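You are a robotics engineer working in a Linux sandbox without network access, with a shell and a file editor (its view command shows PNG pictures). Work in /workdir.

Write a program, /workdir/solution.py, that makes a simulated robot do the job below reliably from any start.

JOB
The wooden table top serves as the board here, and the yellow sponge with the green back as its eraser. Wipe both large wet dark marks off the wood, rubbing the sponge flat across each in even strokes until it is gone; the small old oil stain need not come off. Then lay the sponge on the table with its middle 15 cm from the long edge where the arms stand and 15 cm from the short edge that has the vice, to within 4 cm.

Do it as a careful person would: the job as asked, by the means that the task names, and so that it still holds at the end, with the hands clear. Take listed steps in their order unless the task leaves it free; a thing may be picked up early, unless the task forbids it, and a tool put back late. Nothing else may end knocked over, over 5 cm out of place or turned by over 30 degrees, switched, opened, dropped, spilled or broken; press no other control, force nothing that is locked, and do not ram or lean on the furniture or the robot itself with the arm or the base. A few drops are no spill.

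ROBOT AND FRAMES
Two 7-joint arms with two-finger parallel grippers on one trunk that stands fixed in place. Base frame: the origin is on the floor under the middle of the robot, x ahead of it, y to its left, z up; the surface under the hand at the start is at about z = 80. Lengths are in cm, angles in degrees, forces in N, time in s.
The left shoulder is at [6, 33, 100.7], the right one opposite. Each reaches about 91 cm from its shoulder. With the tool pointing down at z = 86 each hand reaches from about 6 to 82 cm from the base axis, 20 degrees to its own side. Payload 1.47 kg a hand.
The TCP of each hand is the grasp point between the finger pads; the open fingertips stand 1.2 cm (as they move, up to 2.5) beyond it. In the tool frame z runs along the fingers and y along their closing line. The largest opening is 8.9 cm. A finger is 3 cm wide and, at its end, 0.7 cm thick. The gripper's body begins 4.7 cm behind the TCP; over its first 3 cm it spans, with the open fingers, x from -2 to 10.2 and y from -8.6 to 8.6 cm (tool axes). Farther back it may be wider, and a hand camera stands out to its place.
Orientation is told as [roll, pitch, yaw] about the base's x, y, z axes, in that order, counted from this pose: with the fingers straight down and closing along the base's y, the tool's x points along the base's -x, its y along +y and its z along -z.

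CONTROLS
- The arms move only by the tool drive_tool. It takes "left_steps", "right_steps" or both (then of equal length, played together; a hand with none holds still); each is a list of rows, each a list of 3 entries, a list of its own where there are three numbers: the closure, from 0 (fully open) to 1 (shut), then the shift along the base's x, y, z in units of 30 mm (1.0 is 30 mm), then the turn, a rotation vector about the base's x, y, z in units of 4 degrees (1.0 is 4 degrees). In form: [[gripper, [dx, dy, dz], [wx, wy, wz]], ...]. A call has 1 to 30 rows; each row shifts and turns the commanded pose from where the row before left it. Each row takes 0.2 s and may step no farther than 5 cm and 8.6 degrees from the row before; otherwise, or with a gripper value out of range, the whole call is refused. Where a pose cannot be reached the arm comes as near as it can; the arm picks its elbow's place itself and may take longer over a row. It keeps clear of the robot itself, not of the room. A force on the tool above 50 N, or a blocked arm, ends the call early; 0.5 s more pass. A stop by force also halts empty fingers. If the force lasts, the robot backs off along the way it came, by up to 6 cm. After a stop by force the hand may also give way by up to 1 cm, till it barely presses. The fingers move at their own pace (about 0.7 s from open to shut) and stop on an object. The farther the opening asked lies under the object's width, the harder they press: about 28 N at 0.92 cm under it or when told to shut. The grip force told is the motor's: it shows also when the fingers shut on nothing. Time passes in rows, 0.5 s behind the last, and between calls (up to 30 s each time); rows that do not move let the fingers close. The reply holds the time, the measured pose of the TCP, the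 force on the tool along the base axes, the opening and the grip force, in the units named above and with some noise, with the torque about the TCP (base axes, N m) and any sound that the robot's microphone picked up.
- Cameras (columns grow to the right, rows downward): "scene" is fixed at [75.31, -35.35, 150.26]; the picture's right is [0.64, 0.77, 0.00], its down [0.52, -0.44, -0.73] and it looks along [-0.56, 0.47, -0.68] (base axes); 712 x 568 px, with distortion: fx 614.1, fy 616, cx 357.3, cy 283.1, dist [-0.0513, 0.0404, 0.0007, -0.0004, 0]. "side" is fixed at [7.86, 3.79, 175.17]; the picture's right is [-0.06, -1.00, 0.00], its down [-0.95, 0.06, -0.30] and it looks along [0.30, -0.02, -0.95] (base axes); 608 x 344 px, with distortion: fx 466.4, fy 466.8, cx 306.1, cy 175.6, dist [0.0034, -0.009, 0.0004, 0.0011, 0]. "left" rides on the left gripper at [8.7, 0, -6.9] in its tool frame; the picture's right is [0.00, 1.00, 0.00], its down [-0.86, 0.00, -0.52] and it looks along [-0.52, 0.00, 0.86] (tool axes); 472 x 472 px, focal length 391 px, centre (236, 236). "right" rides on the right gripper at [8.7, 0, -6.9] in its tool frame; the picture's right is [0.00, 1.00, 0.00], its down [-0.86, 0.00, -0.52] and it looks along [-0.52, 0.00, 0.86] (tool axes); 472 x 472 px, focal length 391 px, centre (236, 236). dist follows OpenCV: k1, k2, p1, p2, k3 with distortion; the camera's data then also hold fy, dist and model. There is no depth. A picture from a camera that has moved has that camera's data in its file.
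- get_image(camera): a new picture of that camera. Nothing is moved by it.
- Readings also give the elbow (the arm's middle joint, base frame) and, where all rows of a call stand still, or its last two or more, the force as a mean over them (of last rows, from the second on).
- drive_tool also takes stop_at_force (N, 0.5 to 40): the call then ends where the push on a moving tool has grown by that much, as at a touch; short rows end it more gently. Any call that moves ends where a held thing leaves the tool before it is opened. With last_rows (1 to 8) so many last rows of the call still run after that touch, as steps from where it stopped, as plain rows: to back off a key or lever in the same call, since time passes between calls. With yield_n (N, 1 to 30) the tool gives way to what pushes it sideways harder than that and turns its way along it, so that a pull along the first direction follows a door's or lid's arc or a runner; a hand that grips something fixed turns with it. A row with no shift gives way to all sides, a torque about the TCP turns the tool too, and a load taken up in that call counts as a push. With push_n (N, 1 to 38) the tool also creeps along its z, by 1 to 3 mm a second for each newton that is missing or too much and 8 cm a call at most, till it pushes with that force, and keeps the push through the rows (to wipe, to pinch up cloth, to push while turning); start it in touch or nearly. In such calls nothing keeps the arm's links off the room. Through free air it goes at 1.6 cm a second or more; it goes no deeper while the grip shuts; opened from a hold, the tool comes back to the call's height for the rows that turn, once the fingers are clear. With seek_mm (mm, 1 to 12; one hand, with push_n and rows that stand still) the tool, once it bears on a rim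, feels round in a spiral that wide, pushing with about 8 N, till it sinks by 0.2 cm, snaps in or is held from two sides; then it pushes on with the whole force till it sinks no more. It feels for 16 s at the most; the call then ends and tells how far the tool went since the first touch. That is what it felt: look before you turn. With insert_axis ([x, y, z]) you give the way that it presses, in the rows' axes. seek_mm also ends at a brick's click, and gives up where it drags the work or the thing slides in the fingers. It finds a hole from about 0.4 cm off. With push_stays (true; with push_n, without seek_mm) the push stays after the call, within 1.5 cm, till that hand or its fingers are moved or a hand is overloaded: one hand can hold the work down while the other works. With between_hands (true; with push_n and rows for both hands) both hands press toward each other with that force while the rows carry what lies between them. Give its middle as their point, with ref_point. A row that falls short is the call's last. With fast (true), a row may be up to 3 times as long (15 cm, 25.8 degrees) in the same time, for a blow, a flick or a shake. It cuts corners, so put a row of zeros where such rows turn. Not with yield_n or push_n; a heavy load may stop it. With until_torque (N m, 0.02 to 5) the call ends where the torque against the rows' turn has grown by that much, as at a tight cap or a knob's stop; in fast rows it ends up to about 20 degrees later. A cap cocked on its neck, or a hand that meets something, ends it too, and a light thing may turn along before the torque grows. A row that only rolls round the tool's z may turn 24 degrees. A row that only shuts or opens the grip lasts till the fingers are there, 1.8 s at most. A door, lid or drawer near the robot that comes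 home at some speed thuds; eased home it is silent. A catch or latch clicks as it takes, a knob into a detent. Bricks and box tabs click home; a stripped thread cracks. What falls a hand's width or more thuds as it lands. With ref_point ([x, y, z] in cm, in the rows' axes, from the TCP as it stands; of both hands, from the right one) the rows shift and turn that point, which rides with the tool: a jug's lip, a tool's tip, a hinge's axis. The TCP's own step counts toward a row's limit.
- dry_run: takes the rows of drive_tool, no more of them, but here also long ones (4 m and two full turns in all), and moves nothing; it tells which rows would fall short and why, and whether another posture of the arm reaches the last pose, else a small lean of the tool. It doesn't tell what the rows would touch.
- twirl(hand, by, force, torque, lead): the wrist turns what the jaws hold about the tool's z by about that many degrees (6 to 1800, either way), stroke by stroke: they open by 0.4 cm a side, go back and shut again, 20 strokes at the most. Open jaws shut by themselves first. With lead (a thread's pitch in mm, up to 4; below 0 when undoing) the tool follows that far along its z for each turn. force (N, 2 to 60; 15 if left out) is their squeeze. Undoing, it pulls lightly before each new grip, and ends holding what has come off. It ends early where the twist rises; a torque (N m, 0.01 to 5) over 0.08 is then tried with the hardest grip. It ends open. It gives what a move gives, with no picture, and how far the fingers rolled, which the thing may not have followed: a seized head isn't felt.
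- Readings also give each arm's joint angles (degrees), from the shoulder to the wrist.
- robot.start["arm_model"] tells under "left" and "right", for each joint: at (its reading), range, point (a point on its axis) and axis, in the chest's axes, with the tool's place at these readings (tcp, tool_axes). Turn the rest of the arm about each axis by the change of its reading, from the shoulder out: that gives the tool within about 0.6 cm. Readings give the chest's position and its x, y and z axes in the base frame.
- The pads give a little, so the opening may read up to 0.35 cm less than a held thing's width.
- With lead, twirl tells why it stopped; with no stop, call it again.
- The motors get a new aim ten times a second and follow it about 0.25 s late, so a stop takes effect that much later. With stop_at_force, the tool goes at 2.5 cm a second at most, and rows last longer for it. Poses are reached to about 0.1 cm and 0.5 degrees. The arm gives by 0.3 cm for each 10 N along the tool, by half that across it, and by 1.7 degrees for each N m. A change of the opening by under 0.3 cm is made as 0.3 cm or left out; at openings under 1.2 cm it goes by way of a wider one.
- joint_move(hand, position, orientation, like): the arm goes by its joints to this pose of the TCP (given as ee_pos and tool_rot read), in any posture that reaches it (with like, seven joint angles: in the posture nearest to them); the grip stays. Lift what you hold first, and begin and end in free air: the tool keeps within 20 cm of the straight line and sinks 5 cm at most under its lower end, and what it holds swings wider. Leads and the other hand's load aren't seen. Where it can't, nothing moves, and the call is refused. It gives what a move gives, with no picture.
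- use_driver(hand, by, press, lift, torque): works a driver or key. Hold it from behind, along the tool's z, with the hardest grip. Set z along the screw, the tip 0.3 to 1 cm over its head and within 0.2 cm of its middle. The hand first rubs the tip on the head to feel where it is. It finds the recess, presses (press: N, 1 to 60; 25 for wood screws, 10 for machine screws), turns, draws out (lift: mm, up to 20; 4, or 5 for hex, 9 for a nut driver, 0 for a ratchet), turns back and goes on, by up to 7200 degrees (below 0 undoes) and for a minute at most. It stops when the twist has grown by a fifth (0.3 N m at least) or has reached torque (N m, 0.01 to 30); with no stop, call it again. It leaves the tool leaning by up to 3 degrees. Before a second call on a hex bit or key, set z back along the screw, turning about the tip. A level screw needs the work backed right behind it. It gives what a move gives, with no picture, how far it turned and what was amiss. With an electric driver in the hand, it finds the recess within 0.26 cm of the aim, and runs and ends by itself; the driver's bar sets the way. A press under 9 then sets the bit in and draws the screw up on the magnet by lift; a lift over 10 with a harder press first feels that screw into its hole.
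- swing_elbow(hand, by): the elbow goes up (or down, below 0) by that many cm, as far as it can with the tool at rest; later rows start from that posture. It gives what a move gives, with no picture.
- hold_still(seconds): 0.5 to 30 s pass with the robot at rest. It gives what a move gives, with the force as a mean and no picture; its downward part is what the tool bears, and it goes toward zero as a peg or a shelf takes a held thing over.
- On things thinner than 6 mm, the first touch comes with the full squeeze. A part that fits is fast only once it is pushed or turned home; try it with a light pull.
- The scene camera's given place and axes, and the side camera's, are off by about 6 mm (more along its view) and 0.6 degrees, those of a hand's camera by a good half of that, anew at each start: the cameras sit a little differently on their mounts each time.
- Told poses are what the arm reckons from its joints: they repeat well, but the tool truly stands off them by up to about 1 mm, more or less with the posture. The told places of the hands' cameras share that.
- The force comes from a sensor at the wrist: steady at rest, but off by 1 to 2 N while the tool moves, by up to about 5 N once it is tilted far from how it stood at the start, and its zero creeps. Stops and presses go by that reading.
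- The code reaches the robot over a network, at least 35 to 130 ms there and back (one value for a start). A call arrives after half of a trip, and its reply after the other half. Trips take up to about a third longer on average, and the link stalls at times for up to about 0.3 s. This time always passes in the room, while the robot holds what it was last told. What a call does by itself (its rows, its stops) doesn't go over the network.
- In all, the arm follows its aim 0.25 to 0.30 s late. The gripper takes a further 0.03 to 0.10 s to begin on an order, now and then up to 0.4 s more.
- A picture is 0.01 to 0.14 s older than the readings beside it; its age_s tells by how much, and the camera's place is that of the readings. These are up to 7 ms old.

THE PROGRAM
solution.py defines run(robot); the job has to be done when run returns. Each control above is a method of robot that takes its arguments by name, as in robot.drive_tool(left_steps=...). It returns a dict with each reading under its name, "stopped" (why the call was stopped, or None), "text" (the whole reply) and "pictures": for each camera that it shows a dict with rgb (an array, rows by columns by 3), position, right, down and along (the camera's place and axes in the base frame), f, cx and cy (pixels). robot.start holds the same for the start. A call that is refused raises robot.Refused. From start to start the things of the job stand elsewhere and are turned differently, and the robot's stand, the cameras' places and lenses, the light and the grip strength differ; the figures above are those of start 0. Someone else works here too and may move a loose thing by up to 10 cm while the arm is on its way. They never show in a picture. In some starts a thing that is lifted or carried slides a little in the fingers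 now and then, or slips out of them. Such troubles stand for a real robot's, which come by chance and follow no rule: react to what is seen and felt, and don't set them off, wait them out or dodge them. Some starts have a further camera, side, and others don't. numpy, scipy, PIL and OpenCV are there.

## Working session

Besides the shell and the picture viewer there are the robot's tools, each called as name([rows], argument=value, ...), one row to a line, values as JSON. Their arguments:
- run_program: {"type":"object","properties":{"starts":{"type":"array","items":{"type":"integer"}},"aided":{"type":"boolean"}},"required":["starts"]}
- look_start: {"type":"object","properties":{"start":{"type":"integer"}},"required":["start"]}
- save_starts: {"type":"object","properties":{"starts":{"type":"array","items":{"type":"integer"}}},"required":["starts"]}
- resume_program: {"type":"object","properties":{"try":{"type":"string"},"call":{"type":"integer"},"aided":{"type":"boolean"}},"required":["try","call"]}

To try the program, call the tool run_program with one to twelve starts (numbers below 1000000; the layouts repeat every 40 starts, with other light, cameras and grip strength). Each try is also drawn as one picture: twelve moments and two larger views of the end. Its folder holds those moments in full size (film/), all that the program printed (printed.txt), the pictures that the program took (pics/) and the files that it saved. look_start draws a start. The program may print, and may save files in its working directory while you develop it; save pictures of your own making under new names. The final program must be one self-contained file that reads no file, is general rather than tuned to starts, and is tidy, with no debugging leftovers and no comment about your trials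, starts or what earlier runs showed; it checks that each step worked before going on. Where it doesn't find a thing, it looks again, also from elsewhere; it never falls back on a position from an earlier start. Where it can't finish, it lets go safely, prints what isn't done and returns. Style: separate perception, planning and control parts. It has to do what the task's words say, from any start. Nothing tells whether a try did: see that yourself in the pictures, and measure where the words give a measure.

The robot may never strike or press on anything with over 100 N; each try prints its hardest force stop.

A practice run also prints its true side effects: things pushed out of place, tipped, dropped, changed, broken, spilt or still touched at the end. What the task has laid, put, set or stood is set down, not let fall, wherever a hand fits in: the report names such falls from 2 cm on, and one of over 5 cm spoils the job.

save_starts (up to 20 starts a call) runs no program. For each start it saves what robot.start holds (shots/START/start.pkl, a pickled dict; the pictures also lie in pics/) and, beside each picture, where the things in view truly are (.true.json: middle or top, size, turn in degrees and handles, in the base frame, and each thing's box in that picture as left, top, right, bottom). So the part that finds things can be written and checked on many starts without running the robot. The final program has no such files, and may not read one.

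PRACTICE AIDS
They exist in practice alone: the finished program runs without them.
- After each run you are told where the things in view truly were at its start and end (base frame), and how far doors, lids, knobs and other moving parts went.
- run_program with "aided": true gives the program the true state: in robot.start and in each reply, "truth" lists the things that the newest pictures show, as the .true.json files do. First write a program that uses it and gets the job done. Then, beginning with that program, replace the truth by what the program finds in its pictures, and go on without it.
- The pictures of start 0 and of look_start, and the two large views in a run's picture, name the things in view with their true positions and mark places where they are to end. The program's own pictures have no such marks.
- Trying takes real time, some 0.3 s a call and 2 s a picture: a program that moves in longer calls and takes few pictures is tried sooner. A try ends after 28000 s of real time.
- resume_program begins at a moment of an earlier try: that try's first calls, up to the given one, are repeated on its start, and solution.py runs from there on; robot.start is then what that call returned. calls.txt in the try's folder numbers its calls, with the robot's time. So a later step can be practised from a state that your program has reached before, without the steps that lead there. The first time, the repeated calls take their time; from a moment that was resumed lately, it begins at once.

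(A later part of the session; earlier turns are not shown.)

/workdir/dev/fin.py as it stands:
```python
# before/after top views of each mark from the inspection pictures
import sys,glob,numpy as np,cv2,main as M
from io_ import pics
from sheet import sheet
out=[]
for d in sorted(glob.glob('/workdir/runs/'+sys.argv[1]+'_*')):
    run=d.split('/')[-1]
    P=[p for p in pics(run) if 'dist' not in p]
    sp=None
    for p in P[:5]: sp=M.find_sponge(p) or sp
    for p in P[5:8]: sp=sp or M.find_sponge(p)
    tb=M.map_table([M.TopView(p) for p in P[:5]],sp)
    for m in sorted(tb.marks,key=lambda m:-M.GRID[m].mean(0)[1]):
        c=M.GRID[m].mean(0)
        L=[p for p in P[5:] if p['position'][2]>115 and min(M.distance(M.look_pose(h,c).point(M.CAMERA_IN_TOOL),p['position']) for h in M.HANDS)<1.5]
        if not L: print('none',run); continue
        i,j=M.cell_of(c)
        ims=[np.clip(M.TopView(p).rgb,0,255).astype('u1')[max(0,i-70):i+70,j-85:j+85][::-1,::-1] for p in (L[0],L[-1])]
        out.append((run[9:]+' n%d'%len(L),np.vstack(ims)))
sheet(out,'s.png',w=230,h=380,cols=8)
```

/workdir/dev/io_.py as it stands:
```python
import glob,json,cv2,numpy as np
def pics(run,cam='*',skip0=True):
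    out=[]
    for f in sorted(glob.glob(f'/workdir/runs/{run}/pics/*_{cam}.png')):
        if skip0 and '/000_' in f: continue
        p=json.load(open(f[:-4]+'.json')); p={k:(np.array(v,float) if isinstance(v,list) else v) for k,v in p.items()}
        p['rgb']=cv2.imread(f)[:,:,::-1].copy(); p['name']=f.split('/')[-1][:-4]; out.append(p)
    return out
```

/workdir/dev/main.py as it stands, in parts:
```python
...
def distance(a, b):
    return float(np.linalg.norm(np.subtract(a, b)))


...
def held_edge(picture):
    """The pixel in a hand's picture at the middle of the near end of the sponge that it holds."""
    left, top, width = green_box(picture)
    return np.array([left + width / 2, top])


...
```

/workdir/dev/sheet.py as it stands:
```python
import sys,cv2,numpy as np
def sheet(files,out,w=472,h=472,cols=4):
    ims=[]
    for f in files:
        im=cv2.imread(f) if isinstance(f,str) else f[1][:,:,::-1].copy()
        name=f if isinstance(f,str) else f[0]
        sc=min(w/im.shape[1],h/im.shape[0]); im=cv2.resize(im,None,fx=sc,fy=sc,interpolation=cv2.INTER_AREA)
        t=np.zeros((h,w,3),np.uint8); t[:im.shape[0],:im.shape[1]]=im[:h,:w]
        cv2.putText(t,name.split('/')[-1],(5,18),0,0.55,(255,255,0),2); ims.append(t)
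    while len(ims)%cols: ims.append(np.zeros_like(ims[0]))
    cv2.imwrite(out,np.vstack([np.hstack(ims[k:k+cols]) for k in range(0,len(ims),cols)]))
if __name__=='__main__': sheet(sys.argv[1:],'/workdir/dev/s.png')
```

View /workdir/s.png

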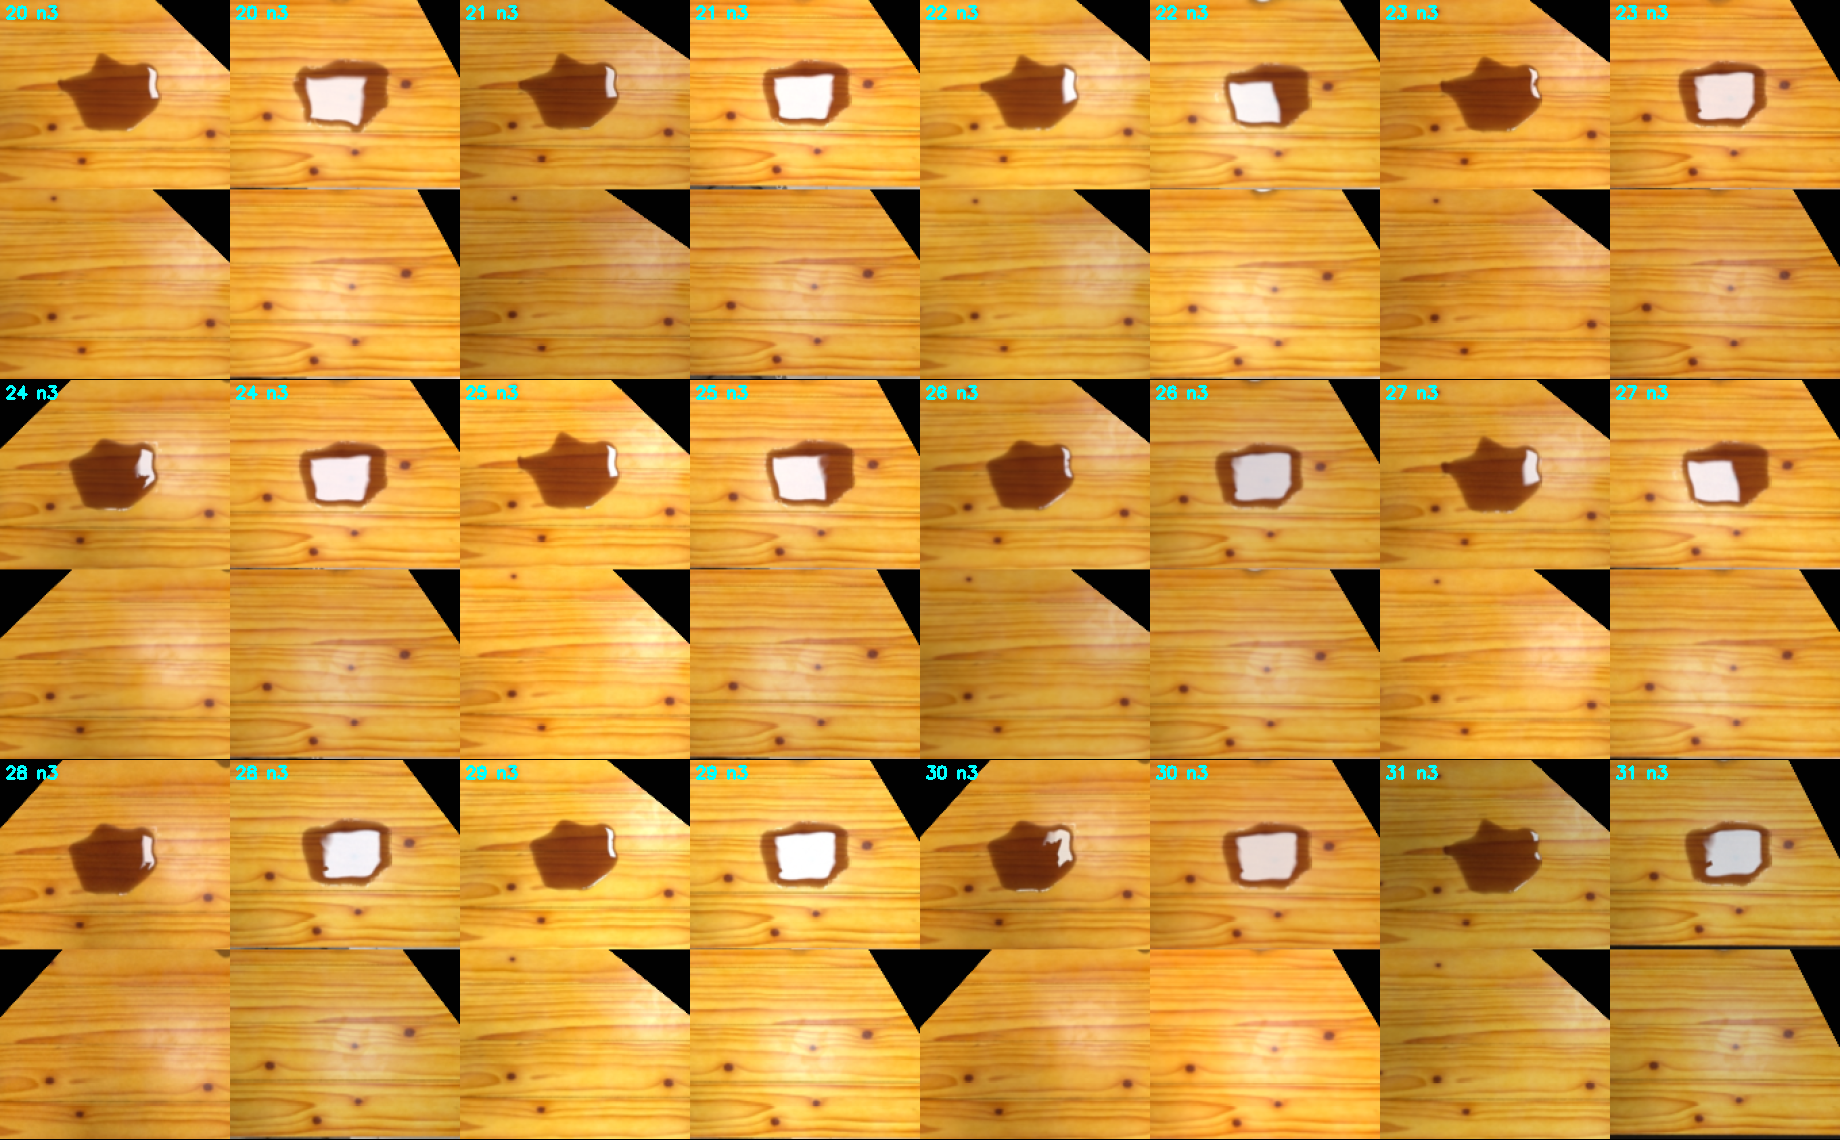

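View /workdir/runs/013_start28/film.png

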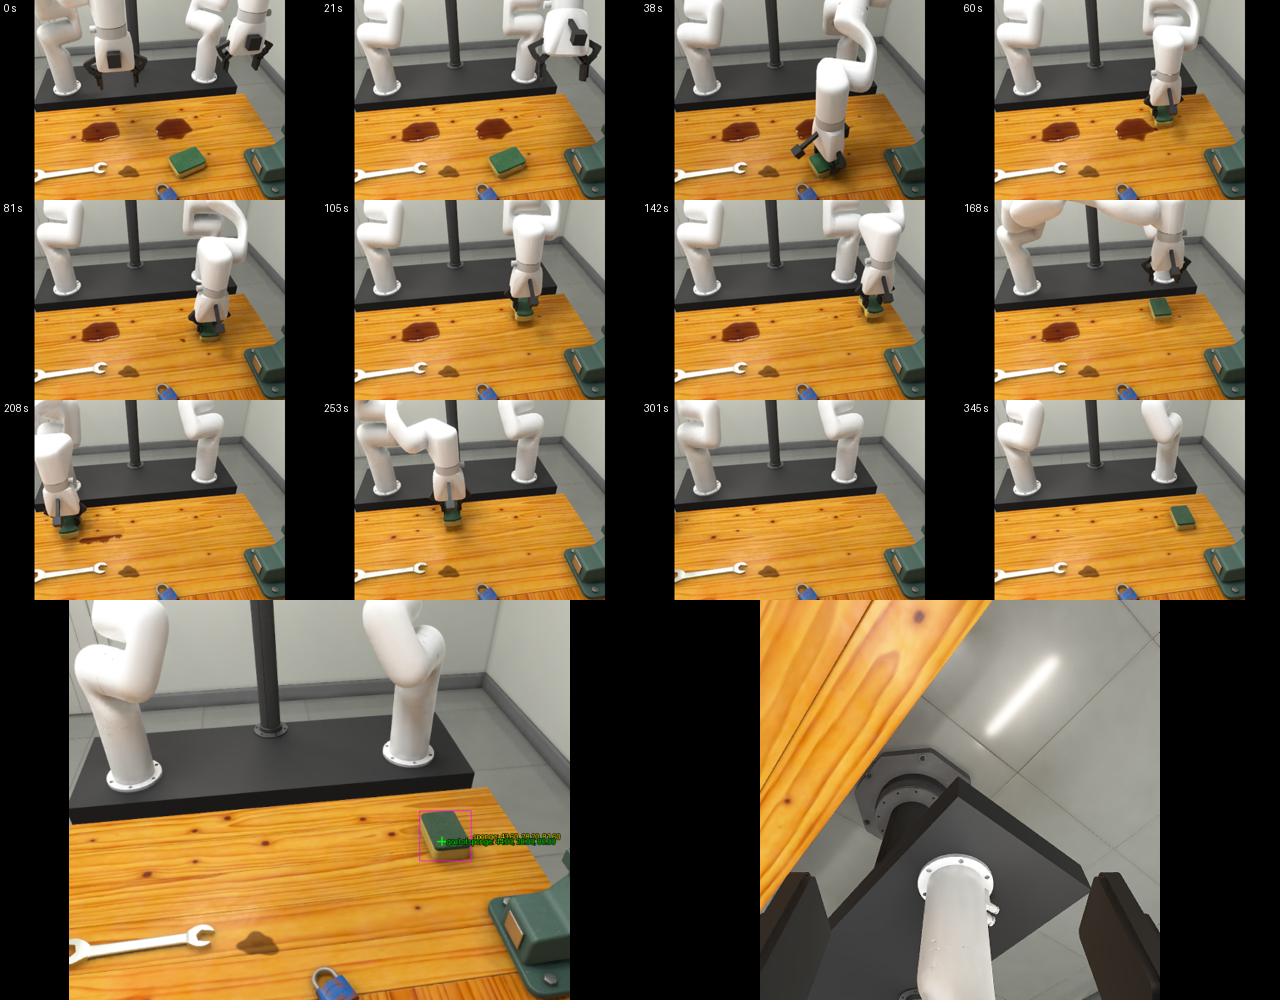

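run_program(starts=[32,33,34,35,36,37,38,39,777007,512009,90217,654313])

```text
start 32: the program ran to its end; ended at 325 s after 128 calls; force stops 0; side effects: none; picture: runs/014_start32/film.png
truly, at the start (base frame, cm): sponge middle [64.5, 7.9, 81.6]; wooden table top top [62.5, -45.0, 80.0], turned -90.0 degrees; twenty-two millimetre spanner middle [48.8, -33.9, 80.4], turned -88.0 degrees; blue padlock shackle middle [58.2, -7.1, 80.9], slid to 0.01 (shut 0.0, open 0.9); blue padlock middle [61.2, -5.8, 80.9], turned -65.0 degrees; vice jaw middle [57.0, 32.0, 87.0], slid to -0.0 (shut 0.0, open 8.0); blue padlock key middle [63.1, -5.0, 80.9], turned -65.0 degrees; vice screw bar middle [57.0, 39.5, 84.6], turned to -0.0 degrees (shut 0.0, open 200.0); small padlock shackle middle [64.6, -43.2, 84.4], slid to 0.01 (shut 0.0, open 0.8); small padlock middle [64.6, -43.2, 81.6], turned 145.0 degrees; seventeen millimetre spanner middle [72.1, -34.3, 80.3], turned -109.0 degrees; big padlock key middle [76.0, -13.1, 80.1], turned 20.0 degrees
truly, at the end (base frame, cm): sponge middle [34.3, 18.5, 81.6]; wooden table top top [62.5, -45.0, 80.0], turned -90.0 degrees; twenty-four millimetre spanner middle [49.6, -61.5, 80.5], turned 91.0 degrees; vice screw bar middle [57.0, 39.5, 84.6], turned to -0.0 degrees (shut 0.0, open 200.0); twenty-two millimetre spanner middle [48.8, -33.9, 80.4], turned -88.0 degrees; large lock nut middle [52.0, -80.5, 81.3], turned -90.0 degrees
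truly, parts that move: blue padlock shackle slides from 0 (shut) to 9 (open) mm: 0.1 at the start, 0.1 to 0.1 on the way, 0.1 at the end; vice jaw slides from 0 (shut) to 80 (open) mm: -0 at the start, -0 to -0 on the way, -0 at the end; vice screw bar turns from 0 (shut) to 200 (open) degrees: -0 at the start, -0 to -0 on the way, -0 at the end; small padlock shackle slides from 0 (shut) to 8 (open) mm: 0.1 at the start, 0.1 to 0.1 on the way, 0.1 at the end; hasp turns from 0 (shut) to 175 (open) degrees: 0 at the start, 0 to 0 on the way, 0 at the end; wooden box lid turns from 0 (shut) to 105 (open) degrees: -0 at the start, -0 to -0 on the way, -0 at the end; blue padlock cylinder turns from 0 (shut) to 75 (open) degrees: -0 at the start, -0 to -0 on the way, -0 at the end; big padlock shackle slides from 0 (shut) to 11 (open) mm: 0.1 at the start, 0.1 to 0.1 on the way, 0.1 at the end
Done: both marks are wiped off and the sponge lies on its place.

start 33: the program ran to its end; ended at 323 s after 129 calls; force stops 0; side effects: none; picture: runs/014_start33/film.png
truly, at the start (base frame, cm): sponge middle [58.8, 15.6, 81.6]; twenty-two millimetre spanner middle [58.8, -28.9, 80.4], turned -88.0 degrees; blue padlock shackle middle [68.2, -2.1, 80.9], slid to 0.01 (shut 0.0, open 0.9); vice jaw middle [67.0, 37.0, 87.0], slid to -0.0 (shut 0.0, open 8.0); blue padlock middle [71.2, -0.8, 80.9], turned -65.0 degrees; blue padlock key middle [73.1, 0.0, 80.9], turned -65.0 degrees; vice screw bar middle [67.0, 44.5, 84.6], turned to -0.0 degrees (shut 0.0, open 200.0); small padlock middle [74.6, -38.2, 81.6], turned 145.0 degrees
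truly, at the end (base frame, cm): sponge middle [43.5, 22.9, 81.6]; twenty-four millimetre spanner middle [59.6, -56.5, 80.5], turned 91.0 degrees
truly, parts that move: blue padlock shackle slides from 0 (shut) to 9 (open) mm: 0.1 at the start, 0.1 to 0.1 on the way, 0.1 at the end; vice jaw slides from 0 (shut) to 80 (open) mm: -0 at the start, -0 to -0 on the way, -0 at the end; vice screw bar turns from 0 (shut) to 200 (open) degrees: -0 at the start, -0 to -0 on the way, -0 at the end
Done: both marks are wiped off and the sponge lies on its place.

start 34: the program ran to its end; ended at 304 s after 111 calls; force stops 0; side effects: none; picture: runs/014_start34/film.png
truly, at the start (base frame, cm): sponge middle [59.7, 8.8, 81.6]; vice jaw middle [62.0, 32.0, 87.0], slid to -0.0 (shut 0.0, open 8.0); blue padlock shackle middle [63.2, -7.1, 80.9], slid to 0.01 (shut 0.0, open 0.9); twenty-two millimetre spanner middle [53.8, -33.9, 80.4], turned -88.0 degrees; blue padlock middle [66.2, -5.8, 80.9], turned -65.0 degrees; blue padlock key middle [68.1, -5.0, 80.9], turned -65.0 degrees; vice screw bar middle [62.0, 39.5, 84.6], turned to -0.0 degrees (shut 0.0, open 200.0); small padlock middle [69.6, -43.2, 81.6], turned 145.0 degrees; big padlock key middle [81.0, -13.1, 80.1], turned 20.0 degrees
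truly, at the end (base frame, cm): sponge middle [38.5, 18.4, 81.6]; twenty-four millimetre spanner middle [54.6, -61.5, 80.5], turned 91.0 degrees
truly, parts that move: vice jaw slides from 0 (shut) to 80 (open) mm: -0 at the start, -0 to -0 on the way, -0 at the end; blue padlock shackle slides from 0 (shut) to 9 (open) mm: 0.1 at the start, 0.1 to 0.1 on the way, 0.1 at the end; vice screw bar turns from 0 (shut) to 200 (open) degrees: -0 at the start, -0 to -0 on the way, -0 at the end
Done: both marks are wiped off and the sponge lies on its place.

start 35: the program ran to its end; ended at 328 s after 129 calls; force stops 0; side effects: none; picture: runs/014_start35/film.png
truly, at the start (base frame, cm): sponge middle [60.0, 14.0, 81.6]; wooden table top top [67.5, -40.0, 80.0], turned -90.0 degrees; twenty-two millimetre spanner middle [53.8, -28.9, 80.4], turned -88.0 degrees; vice jaw middle [62.0, 37.0, 87.0], slid to -0.0 (shut 0.0, open 8.0); blue padlock shackle middle [63.2, -2.1, 80.9], slid to 0.01 (shut 0.0, open 0.9); vice screw bar middle [62.0, 44.5, 84.6], turned to -0.0 degrees (shut 0.0, open 200.0); blue padlock middle [66.2, -0.8, 80.9], turned -65.0 degrees; blue padlock key middle [68.1, 0.0, 80.9], turned -65.0 degrees; seventeen millimetre spanner middle [77.1, -29.3, 80.3], turned -109.0 degrees; big padlock key middle [81.0, -8.1, 80.1], turned 20.0 degrees
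truly, at the end (base frame, cm): sponge middle [38.9, 23.2, 81.6]; twenty-four millimetre spanner middle [54.6, -56.5, 80.5], turned 91.0 degrees
truly, parts that move: vice jaw slides from 0 (shut) to 80 (open) mm: -0 at the start, -0 to -0 on the way, -0 at the end; blue padlock shackle slides from 0 (shut) to 9 (open) mm: 0.1 at the start, 0.1 to 0.1 on the way, 0.1 at the end; vice screw bar turns from 0 (shut) to 200 (open) degrees: -0 at the start, -0 to -0 on the way, -0 at the end; hasp turns from 0 (shut) to 175 (open) degrees: 0 at the start, 0 to 0 on the way, 0 at the end; green padlock shackle slides from 0 (shut) to 8 (open) mm: 0.1 at the start, 0.1 to 0.1 on the way, 0.1 at the end; big padlock shackle slides from 0 (shut) to 11 (open) mm: 0.1 at the start, 0.1 to 0.1 on the way, 0.1 at the end
Done: both marks are wiped off and the sponge lies on its place.

start 36: the program ran to its end; ended at 312 s after 110 calls; force stops 0; side effects: none; picture: runs/014_start36/film.png
truly, at the start (base frame, cm): sponge middle [55.3, 4.9, 81.6]; twenty-two millimetre spanner middle [53.8, -33.9, 80.4], turned -88.0 degrees; vice jaw middle [62.0, 32.0, 87.0], slid to -0.0 (shut 0.0, open 8.0); blue padlock shackle middle [63.2, -7.1, 80.9], slid to 0.01 (shut 0.0, open 0.9); blue padlock middle [66.2, -5.8, 80.9], turned -65.0 degrees; blue padlock key middle [68.1, -5.0, 80.9], turned -65.0 degrees; big padlock key middle [81.0, -13.1, 80.1], turned 20.0 degrees; seventeen millimetre spanner middle [77.1, -34.3, 80.3], turned -109.0 degrees
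truly, at the end (base frame, cm): sponge middle [38.2, 17.6, 81.6]; twenty-four millimetre spanner middle [54.6, -61.5, 80.5], turned 91.0 degrees
truly, parts that move: vice jaw slides from 0 (shut) to 80 (open) mm: -0 at the start, -0 to -0 on the way, -0 at the end; blue padlock shackle slides from 0 (shut) to 9 (open) mm: 0.1 at the start, 0.1 to 0.1 on the way, 0.1 at the end; wooden box lid turns from 0 (shut) to 105 (open) degrees: -0 at the start, -0 to -0 on the way, -0 at the end; vice screw bar turns from 0 (shut) to 200 (open) degrees: -0 at the start, -0 to -0 on the way, -0 at the end; big padlock shackle slides from 0 (shut) to 11 (open) mm: 0.1 at the start, 0.1 to 0.1 on the way, 0.1 at the end
Done: both marks are wiped off and the sponge lies on its place.

start 37: the program ran to its end; ended at 331 s after 128 calls; force stops 0; side effects: none; picture: runs/014_start37/film.png
truly, at the start (base frame, cm): sponge middle [66.8, 10.1, 81.6]; vice jaw middle [67.0, 37.0, 87.0], slid to -0.0 (shut 0.0, open 8.0); twenty-two millimetre spanner middle [58.8, -28.9, 80.4], turned -88.0 degrees; vice screw bar middle [67.0, 44.5, 84.6], turned to -0.0 degrees (shut 0.0, open 200.0)
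truly, at the end (base frame, cm): sponge middle [43.7, 23.5, 81.6]
truly, parts that move: vice jaw slides from 0 (shut) to 80 (open) mm: -0 at the start, -0 to -0 on the way, -0 at the end; vice screw bar turns from 0 (shut) to 200 (open) degrees: -0 at the start, -0 to -0 on the way, -0 at the end; blue padlock shackle slides from 0 (shut) to 9 (open) mm: 0.1 at the start, 0.1 to 0.1 on the way, 0.1 at the end; hasp turns from 0 (shut) to 175 (open) degrees: 0 at the start, 0 to 0 on the way, 0 at the end; green padlock shackle slides from 0 (shut) to 8 (open) mm: 0.1 at the start, 0.1 to 0.1 on the way, 0.1 at the end; wooden box lid turns from 0 (shut) to 105 (open) degrees: -0 at the start, -0 to -0 on the way, -0 at the end; blue padlock cylinder turns from 0 (shut) to 75 (open) degrees: -0 at the start, -0 to -0 on the way, -0 at the end
Done: both marks are wiped off and the sponge lies on its place.

start 38: the program ran to its end; ended at 310 s after 111 calls; force stops 0; side effects: none; picture: runs/014_start38/film.png
truly, at the start (base frame, cm): sponge middle [64.7, -10.4, 81.6]; wooden table top top [67.5, -40.0, 80.0], turned -90.0 degrees; twenty-two millimetre spanner middle [53.8, -28.9, 80.4], turned -88.0 degrees; vice jaw middle [62.0, 37.0, 87.0], slid to -0.0 (shut 0.0, open 8.0); blue padlock shackle middle [63.2, -2.1, 80.9], slid to 0.01 (shut 0.0, open 0.9); vice screw bar middle [62.0, 44.5, 84.6], turned to -0.0 degrees (shut 0.0, open 200.0); blue padlock middle [66.2, -0.8, 80.9], turned -65.0 degrees; small padlock shackle middle [69.6, -38.2, 84.4], slid to 0.01 (shut 0.0, open 0.8); blue padlock key middle [68.1, 0.0, 80.9], turned -65.0 degrees; small padlock middle [69.6, -38.2, 81.6], turned 145.0 degrees;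 seventeen millimetre spanner middle [77.1, -29.3, 80.3], turned -109.0 degrees; twenty-four millimetre spanner middle [54.6, -56.5, 80.5], turned 91.0 degrees
truly, at the end (base frame, cm): sponge middle [38.8, 23.3, 81.6]; wooden table top top [67.5, -40.0, 80.0], turned -90.0 degrees; twenty-four millimetre spanner middle [54.6, -56.5, 80.5], turned 91.0 degrees; large lock nut middle [57.0, -75.5, 81.3], turned -90.0 degrees; vice screw bar middle [62.0, 44.5, 84.6], turned to -0.0 degrees (shut 0.0, open 200.0)
truly, parts that move: vice jaw slides from 0 (shut) to 80 (open) mm: -0 at the start, -0 to -0 on the way, -0 at the end; blue padlock shackle slides from 0 (shut) to 9 (open) mm: 0.1 at the start, 0.1 to 0.1 on the way, 0.1 at the end; vice screw bar turns from 0 (shut) to 200 (open) degrees: -0 at the start, -0 to -0 on the way, -0 at the end; small padlock shackle slides from 0 (shut) to 8 (open) mm: 0.1 at the start, 0.1 to 0.1 on the way, 0.1 at the end; hasp turns from 0 (shut) to 175 (open) degrees: 0 at the start, 0 to 0 on the way, 0 at the end; green padlock shackle slides from 0 (shut) to 8 (open) mm: 0.1 at the start, 0.1 to 0.1 on the way, 0.1 at the end; wooden box lid turns from 0 (shut) to 105 (open) degrees: -0 at the start, -0 to -0 on the way, -0 at the end; big padlock shackle slides from 0 (shut) to 11 (open) mm: 0.1 at the start, 0.1 to 0.1 on the way, 0.1 at the end
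Done: both marks are wiped off and the sponge lies on its place.

start 39: the program ran to its end; ended at 322 s after 128 calls; force stops 0; side effects: none; picture: runs/014_start39/film.png
truly, at the start (base frame, cm): sponge middle [65.2, 10.3, 81.6]; wooden table top top [62.5, -40.0, 80.0], turned -90.0 degrees; twenty-two millimetre spanner middle [48.8, -28.9, 80.4], turned -88.0 degrees; vice jaw middle [57.0, 37.0, 87.0], slid to -0.0 (shut 0.0, open 8.0); blue padlock shackle middle [58.2, -2.1, 80.9], slid to 0.01 (shut 0.0, open 0.9); blue padlock middle [61.2, -0.8, 80.9], turned -65.0 degrees; blue padlock key middle [63.1, 0.0, 80.9], turned -65.0 degrees; vice screw bar middle [57.0, 44.5, 84.6], turned to -0.0 degrees (shut 0.0, open 200.0); small padlock shackle middle [64.6, -38.2, 84.4], slid to 0.01 (shut 0.0, open 0.8); small padlock middle [64.6, -38.2, 81.6], turned 145.0 degrees; seventeen millimetre spanner middle [72.1, -29.3, 80.3], turned -109.0 degrees; big padlock key middle [76.0, -8.1, 80.1], turned 20.0 degrees; small padlock key middle [78.9, -13.2, 80.1], turned -20.0 degrees
truly, at the end (base frame, cm): sponge middle [34.3, 23.6, 81.6]; wooden table top top [62.5, -40.0, 80.0], turned -90.0 degrees; twenty-four millimetre spanner middle [49.6, -56.5, 80.5], turned 91.0 degrees; vice screw bar middle [57.0, 44.5, 84.6], turned to -0.0 degrees (shut 0.0, open 200.0); vice jaw middle [57.0, 37.0, 87.0], slid to -0.0 (shut 0.0, open 8.0)
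truly, parts that move: vice jaw slides from 0 (shut) to 80 (open) mm: -0 at the start, -0 to -0 on the way, -0 at the end; blue padlock shackle slides from 0 (shut) to 9 (open) mm: 0.1 at the start, 0.1 to 0.1 on the way, 0.1 at the end; vice screw bar turns from 0 (shut) to 200 (open) degrees: -0 at the start, -0 to -0 on the way, -0 at the end; small padlock shackle slides from 0 (shut) to 8 (open) mm: 0.1 at the start, 0.1 to 0.1 on the way, 0.1 at the end; hasp turns from 0 (shut) to 175 (open) degrees: 0 at the start, 0 to 0 on the way, 0 at the end; green padlock shackle slides from 0 (shut) to 8 (open) mm: 0.1 at the start, 0.1 to 0.1 on the way, 0.1 at the end; wooden box lid turns from 0 (shut) to 105 (open) degrees: -0 at the start, -0 to -0 on the way, -0 at the end; blue padlock cylinder turns from 0 (shut) to 75 (open) degrees: -0 at the start, -0 to -0 on the way, -0 at the end
Done: both marks are wiped off and the sponge lies on its place.

start 777007: the program ran to its end; ended at 314 s after 110 calls; force stops 0; side effects: none; picture: runs/014_start777007/film.png
truly, at the start (base frame, cm): sponge middle [66.9, -15.7, 81.6]; wooden table top top [67.5, -45.0, 80.0], turned -90.0 degrees; twenty-two millimetre spanner middle [53.8, -33.9, 80.4], turned -88.0 degrees; blue padlock shackle middle [63.2, -7.1, 80.9], slid to 0.01 (shut 0.0, open 0.9); blue padlock middle [66.2, -5.8, 80.9], turned -65.0 degrees; vice jaw middle [62.0, 32.0, 87.0], slid to -0.0 (shut 0.0, open 8.0); blue padlock key middle [68.1, -5.0, 80.9], turned -65.0 degrees; small padlock shackle middle [69.6, -43.2, 84.4], slid to 0.01 (shut 0.0, open 0.8); small padlock middle [69.6, -43.2, 81.6], turned 145.0 degrees
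truly, at the end (base frame, cm): sponge middle [38.7, 17.6, 81.6]; wooden table top top [67.5, -45.0, 80.0], turned -90.0 degrees; twenty-four millimetre spanner middle [54.6, -61.5, 80.5], turned 91.0 degrees
truly, parts that move: blue padlock shackle slides from 0 (shut) to 9 (open) mm: 0.1 at the start, 0.1 to 0.1 on the way, 0.1 at the end; vice jaw slides from 0 (shut) to 80 (open) mm: -0 at the start, -0 to -0 on the way, -0 at the end; small padlock shackle slides from 0 (shut) to 8 (open) mm: 0.1 at the start, 0.1 to 0.1 on the way, 0.1 at the end; vice screw bar turns from 0 (shut) to 200 (open) degrees: -0 at the start, -0 to -0 on the way, -0 at the end; blue padlock cylinder turns from 0 (shut) to 75 (open) degrees: -0 at the start, -0 to -0 on the way, -0 at the end; big padlock shackle slides from 0 (shut) to 11 (open) mm: 0.1 at the start, 0.1 to 0.1 on the way, 0.1 at the end
Done: both marks are wiped off and the sponge lies on its place.

start 512009: the program ran to its end; ended at 351 s after 143 calls; force stops 0; side effects: none; picture: runs/014_start512009/film.png
truly, at the start (base frame, cm): sponge middle [74.4, 20.0, 81.6]; wooden table top top [72.5, -35.0, 80.0], turned -90.0 degrees; vice jaw middle [67.0, 42.0, 87.0], slid to -0.0 (shut 0.0, open 8.0); twenty-two millimetre spanner middle [58.8, -23.9, 80.4], turned -88.0 degrees; blue padlock shackle middle [68.2, 2.9, 80.9], slid to 0.01 (shut 0.0, open 0.9); vice screw bar middle [67.0, 49.5, 84.6], turned to -0.0 degrees (shut 0.0, open 200.0); blue padlock middle [71.2, 4.2, 80.9], turned -65.0 degrees
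truly, at the end (base frame, cm): sponge middle [43.1, 27.5, 81.6]; wooden table top top [72.5, -35.0, 80.0], turned -90.0 degrees; twenty-four millimetre spanner middle [59.6, -51.5, 80.5], turned 91.0 degrees
truly, parts that move: vice jaw slides from 0 (shut) to 80 (open) mm: -0 at the start, -0 to -0 on the way, -0 at the end; blue padlock shackle slides from 0 (shut) to 9 (open) mm: 0.1 at the start, 0.1 to 0.1 on the way, 0.1 at the end; vice screw bar turns from 0 (shut) to 200 (open) degrees: -0 at the start, -0 to -0 on the way, -0 at the end; small padlock shackle slides from 0 (shut) to 8 (open) mm: 0.1 at the start, 0.1 to 0.1 on the way, 0.1 at the end; hasp turns from 0 (shut) to 175 (open) degrees: 0 at the start, 0 to 0 on the way, 0 at the end; green padlock shackle slides from 0 (shut) to 8 (open) mm: 0.1 at the start, 0.1 to 0.1 on the way, 0.1 at the end; wooden box lid turns from 0 (shut) to 105 (open) degrees: -0 at the start, -0 to -0 on the way, -0 at the end; blue padlock cylinder turns from 0 (shut) to 75 (open) degrees: -0 at the start, -0 to -0 on the way, -0 at the end
Done: both marks are wiped off and the sponge lies on its place.

start 90217: the program ran to its end; ended at 308 s after 114 calls; force stops 0; side effects: none; picture: runs/014_start90217/film.png
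truly, at the start (base frame, cm): sponge middle [57.2, -2.2, 81.6]; wooden table top top [67.5, -40.0, 80.0], turned -90.0 degrees; vice jaw middle [62.0, 37.0, 87.0], slid to -0.0 (shut 0.0, open 8.0); vice screw bar middle [62.0, 44.5, 84.6], turned to -0.0 degrees (shut 0.0, open 200.0); twenty-two millimetre spanner middle [53.8, -28.9, 80.4], turned -88.0 degrees; blue padlock shackle middle [63.2, -2.1, 80.9], slid to 0.01 (shut 0.0, open 0.9); blue padlock middle [66.2, -0.8, 80.9], turned -65.0 degrees; blue padlock key middle [68.1, 0.0, 80.9], turned -65.0 degrees
truly, at the end (base frame, cm): sponge middle [38.0, 23.2, 81.6]; wooden table top top [67.5, -40.0, 80.0], turned -90.0 degrees; twenty-four millimetre spanner middle [54.6, -56.5, 80.5], turned 91.0 degrees; vice screw bar middle [62.0, 44.5, 84.6], turned to -0.0 degrees (shut 0.0, open 200.0)
truly, parts that move: vice jaw slides from 0 (shut) to 80 (open) mm: -0 at the start, -0 to -0 on the way, -0 at the end; vice screw bar turns from 0 (shut) to 200 (open) degrees: -0 at the start, -0 to -0 on the way, -0 at the end; blue padlock shackle slides from 0 (shut) to 9 (open) mm: 0.1 at the start, 0.1 to 0.1 on the way, 0.1 at the end; hasp turns from 0 (shut) to 175 (open) degrees: 0 at the start, 0 to 0 on the way, 0 at the end; green padlock shackle slides from 0 (shut) to 8 (open) mm: 0.1 at the start, 0.1 to 0.1 on the way, 0.1 at the end; wooden box lid turns from 0 (shut) to 105 (open) degrees: -0 at the start, -0 to -0 on the way, -0 at the end
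Done: both marks are wiped off and the sponge lies on its place.

start 654313: the program ran to its end; ended at 334 s after 129 calls; force stops 0; side effects: none; picture: runs/014_start654313/film.png
truly, at the start (base frame, cm): sponge middle [58.8, 15.6, 81.6]; twenty-two millimetre spanner middle [58.8, -28.9, 80.4], turned -88.0 degrees; blue padlock shackle middle [68.2, -2.1, 80.9], slid to 0.01 (shut 0.0, open 0.9); blue padlock middle [71.2, -0.8, 80.9], turned -65.0 degrees; blue padlock key middle [73.1, 0.0, 80.9], turned -65.0 degrees; vice jaw middle [67.0, 37.0, 87.0], slid to -0.0 (shut 0.0, open 8.0)
truly, at the end (base frame, cm): sponge middle [43.8, 22.5, 81.6]; twenty-four millimetre spanner middle [59.6, -56.5, 80.5], turned 91.0 degrees
truly, parts that move: blue padlock shackle slides from 0 (shut) to 9 (open) mm: 0.1 at the start, 0.1 to 0.1 on the way, 0.1 at the end; vice jaw slides from 0 (shut) to 80 (open) mm: -0 at the start, -0 to -0 on the way, -0 at the end; vice screw bar turns from 0 (shut) to 200 (open) degrees: -0 at the start, -0 to -0 on the way, -0 at the end
Done: both marks are wiped off and the sponge lies on its place.
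```

```bash
cd /workdir; cmp solution.py dev/main.py && cmp solution.py runs/014_start32/solution.py && cmp solution.py runs/013_start20/solution.py && echo same; rm -f s.png; python3 dev/fin.py 014; cd dev; python3 - <<'EOF'
import glob,numpy as np,main as M
from io_ import pics
# goal = vice jaw + (-23,-14); both copied from the run reports
R={20:((62,32),(38.5,18.4)),21:((67,37),(44,23.3)),22:((67,32),(43.9,17.7)),23:((62,37),(39,22.8)),24:((67,37),(44.1,22.9)),25:((62,32),(39.6,18)),26:((62,37),(38.5,23.6)),27:((67,32),(43.9,18)),28:((67,42),(43.6,28.2)),29:((62,37),(39.4,23)),30:((62,37),(39,22.9)),31:((57,37),(35.2,22.6)),
32:((57,32),(34.3,18.5)),33:((67,37),(43.5,22.9)),34:((62,32),(38.5,18.4)),35:((62,37),(38.9,23.2)),36:((62,32),(38.2,17.6)),37:((67,37),(43.7,23.5)),38:((62,37),(38.8,23.3)),39:((57,37),(34.3,23.6)),777007:((62,32),(38.7,17.6)),512009:((67,42),(43.1,27.5)),90217:((62,37),(38,23.2)),654313:((67,37),(43.8,22.5))}
for d in sorted(glob.glob('/workdir/runs/01[34]_*')):
    run=d.split('/')[-1]; n=int(run[9:]); v,e=R[n]
    P=[p for p in pics(run) if 'dist' not in p]
    ref=None; grips=0; sl=[]
    for p in P:
        z=p['position'][2]
        if z<91.5: ref=M.held_edge(p); grips+=1
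        elif z<94.3 and ref is not None: sl.append(M.distance(M.held_edge(p),ref))
    print(n,'goal error %.2f'%M.distance(np.add(v,(-23,-14)),e),'grips',grips,'edge shift px',np.round(sl))
EOF
```

```text
same
20 goal error 0.64 grips 1 edge shift px [14. 14. 15. 15. 16.]
21 goal error 0.30 grips 1 edge shift px [13. 13. 13. 13. 14.]
22 goal error 0.32 grips 1 edge shift px [12. 10.  9. 11. 14.]
23 goal error 0.20 grips 1 edge shift px [11. 10. 10. 11. 11.]
24 goal error 0.14 grips 2 edge shift px [12. 11. 14. 15. 14.]
25 goal error 0.60 grips 1 edge shift px [12. 12. 11. 12. 13.]
26 goal error 0.78 grips 1 edge shift px [15. 14. 15. 15. 16.]
27 goal error 0.10 grips 1 edge shift px [13. 12. 13. 13. 13.]
28 goal error 0.45 grips 3 edge shift px [12. 10. 16. 15. 14.]
29 goal error 0.40 grips 1 edge shift px [12. 11. 11. 12. 13.]
30 goal error 0.10 grips 2 edge shift px [13. 11. 13. 13. 13.]
31 goal error 1.26 grips 1 edge shift px [11.  9.  8.  8.  8.]
32 goal error 0.58 grips 2 edge shift px [13. 12. 14. 14. 14.]
33 goal error 0.51 grips 2 edge shift px [11.  9. 13. 14. 14.]
34 goal error 0.64 grips 1 edge shift px [14. 13. 11. 12.  9.]
35 goal error 0.22 grips 2 edge shift px [11. 11. 13. 14. 14.]
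36 goal error 0.89 grips 1 edge shift px [16. 14. 14. 15. 15.]
37 goal error 0.58 grips 2 edge shift px [17. 16. 12. 12. 11.]
38 goal error 0.36 grips 1 edge shift px [11. 11. 12. 12. 12.]
39 goal error 0.67 grips 2 edge shift px [13. 12. 12. 12. 12.]
512009 goal error 1.03 grips 3 edge shift px [15. 12. 13. 14. 16.]
654313 goal error 0.54 grips 2 edge shift px [12. 10. 12. 12. 13.]
777007 goal error 0.50 grips 1 edge shift px [11.  9. 11. 11. 11.]
90217 goal error 1.02 grips 1 edge shift px [13. 12. 12. 11.  6.]
```

View /workdir/s.png

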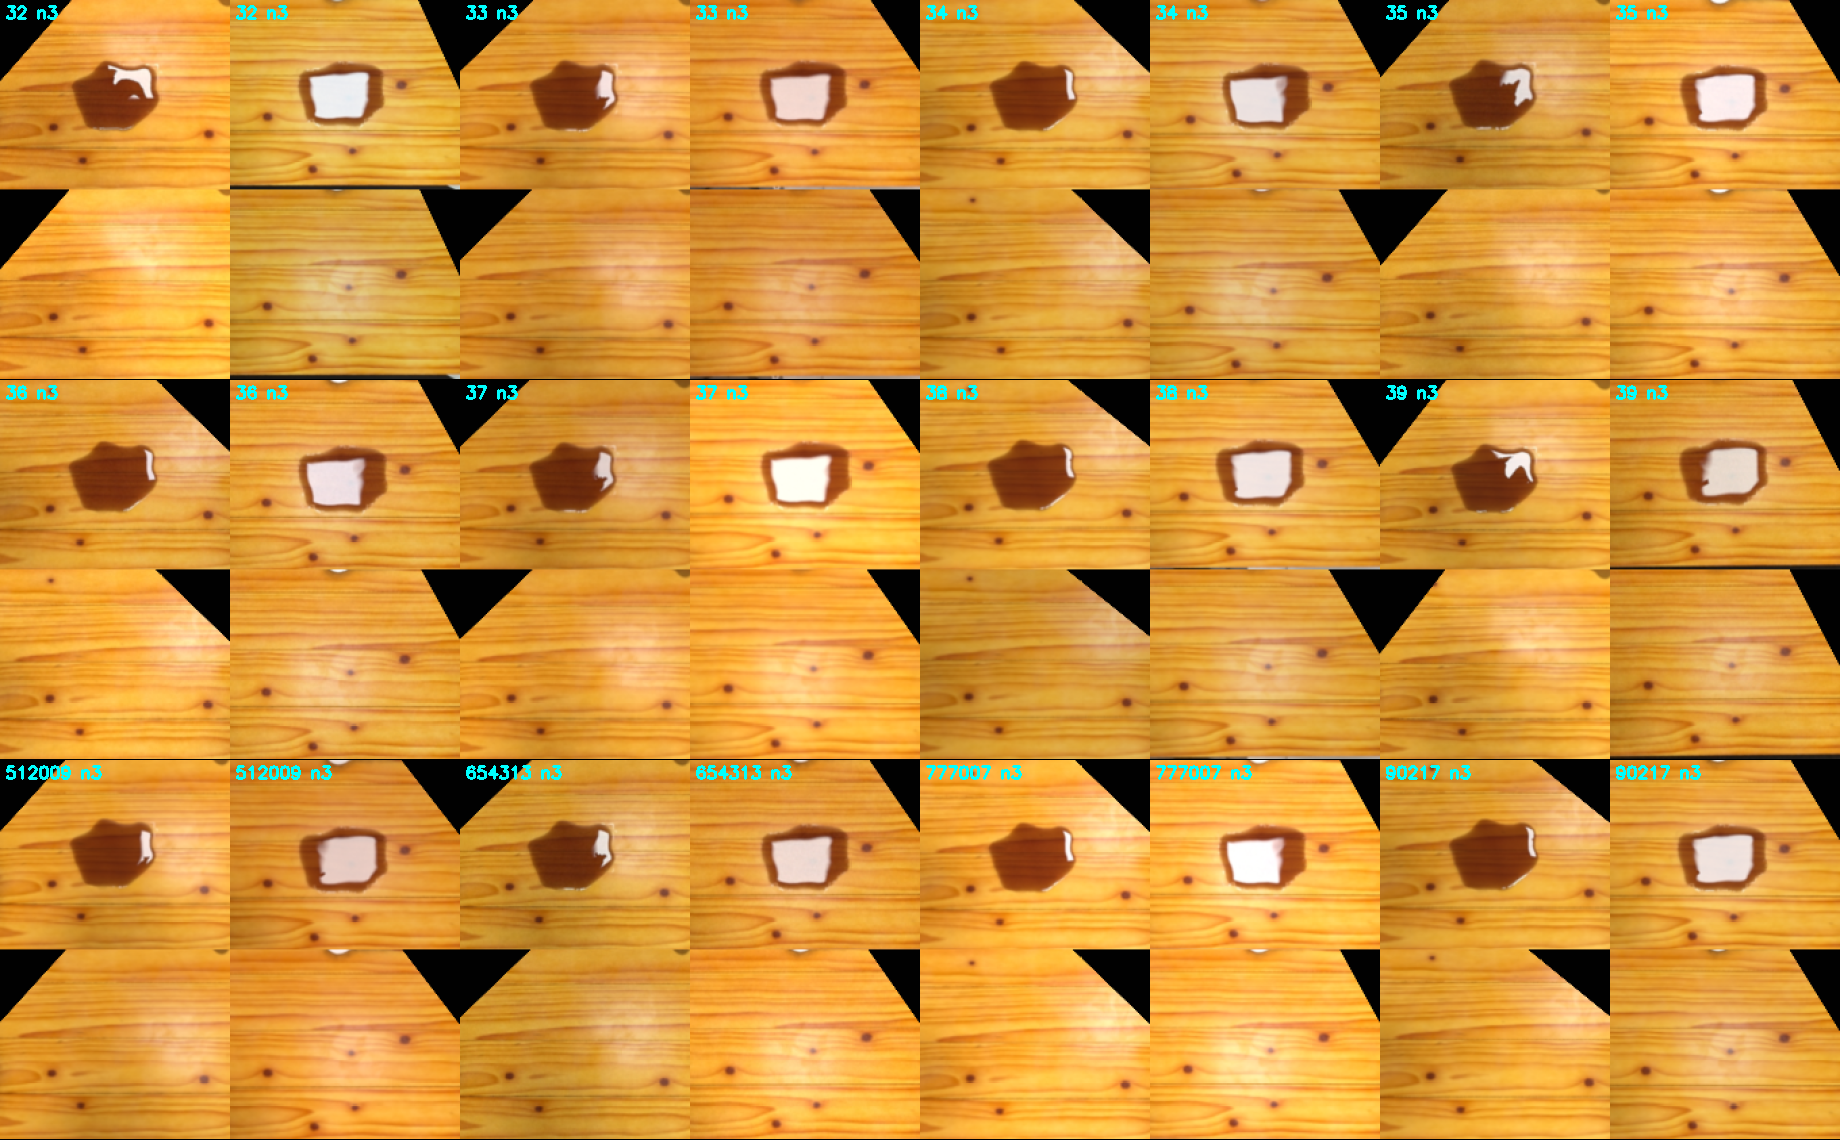

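```bash
cd /workdir && cmp solution.py dev/main_v5.py && echo same_as_tested && python -c "import ast;ast.parse(open('solution.py').read());print('parses')" && wc -l solution.py && grep -nE "open\(|pickle|truth|imwrite|np\.save|np\.load" solution.py; echo grep_done
```

```text
same_as_tested
parses
1026 solution.py
grep_done
```

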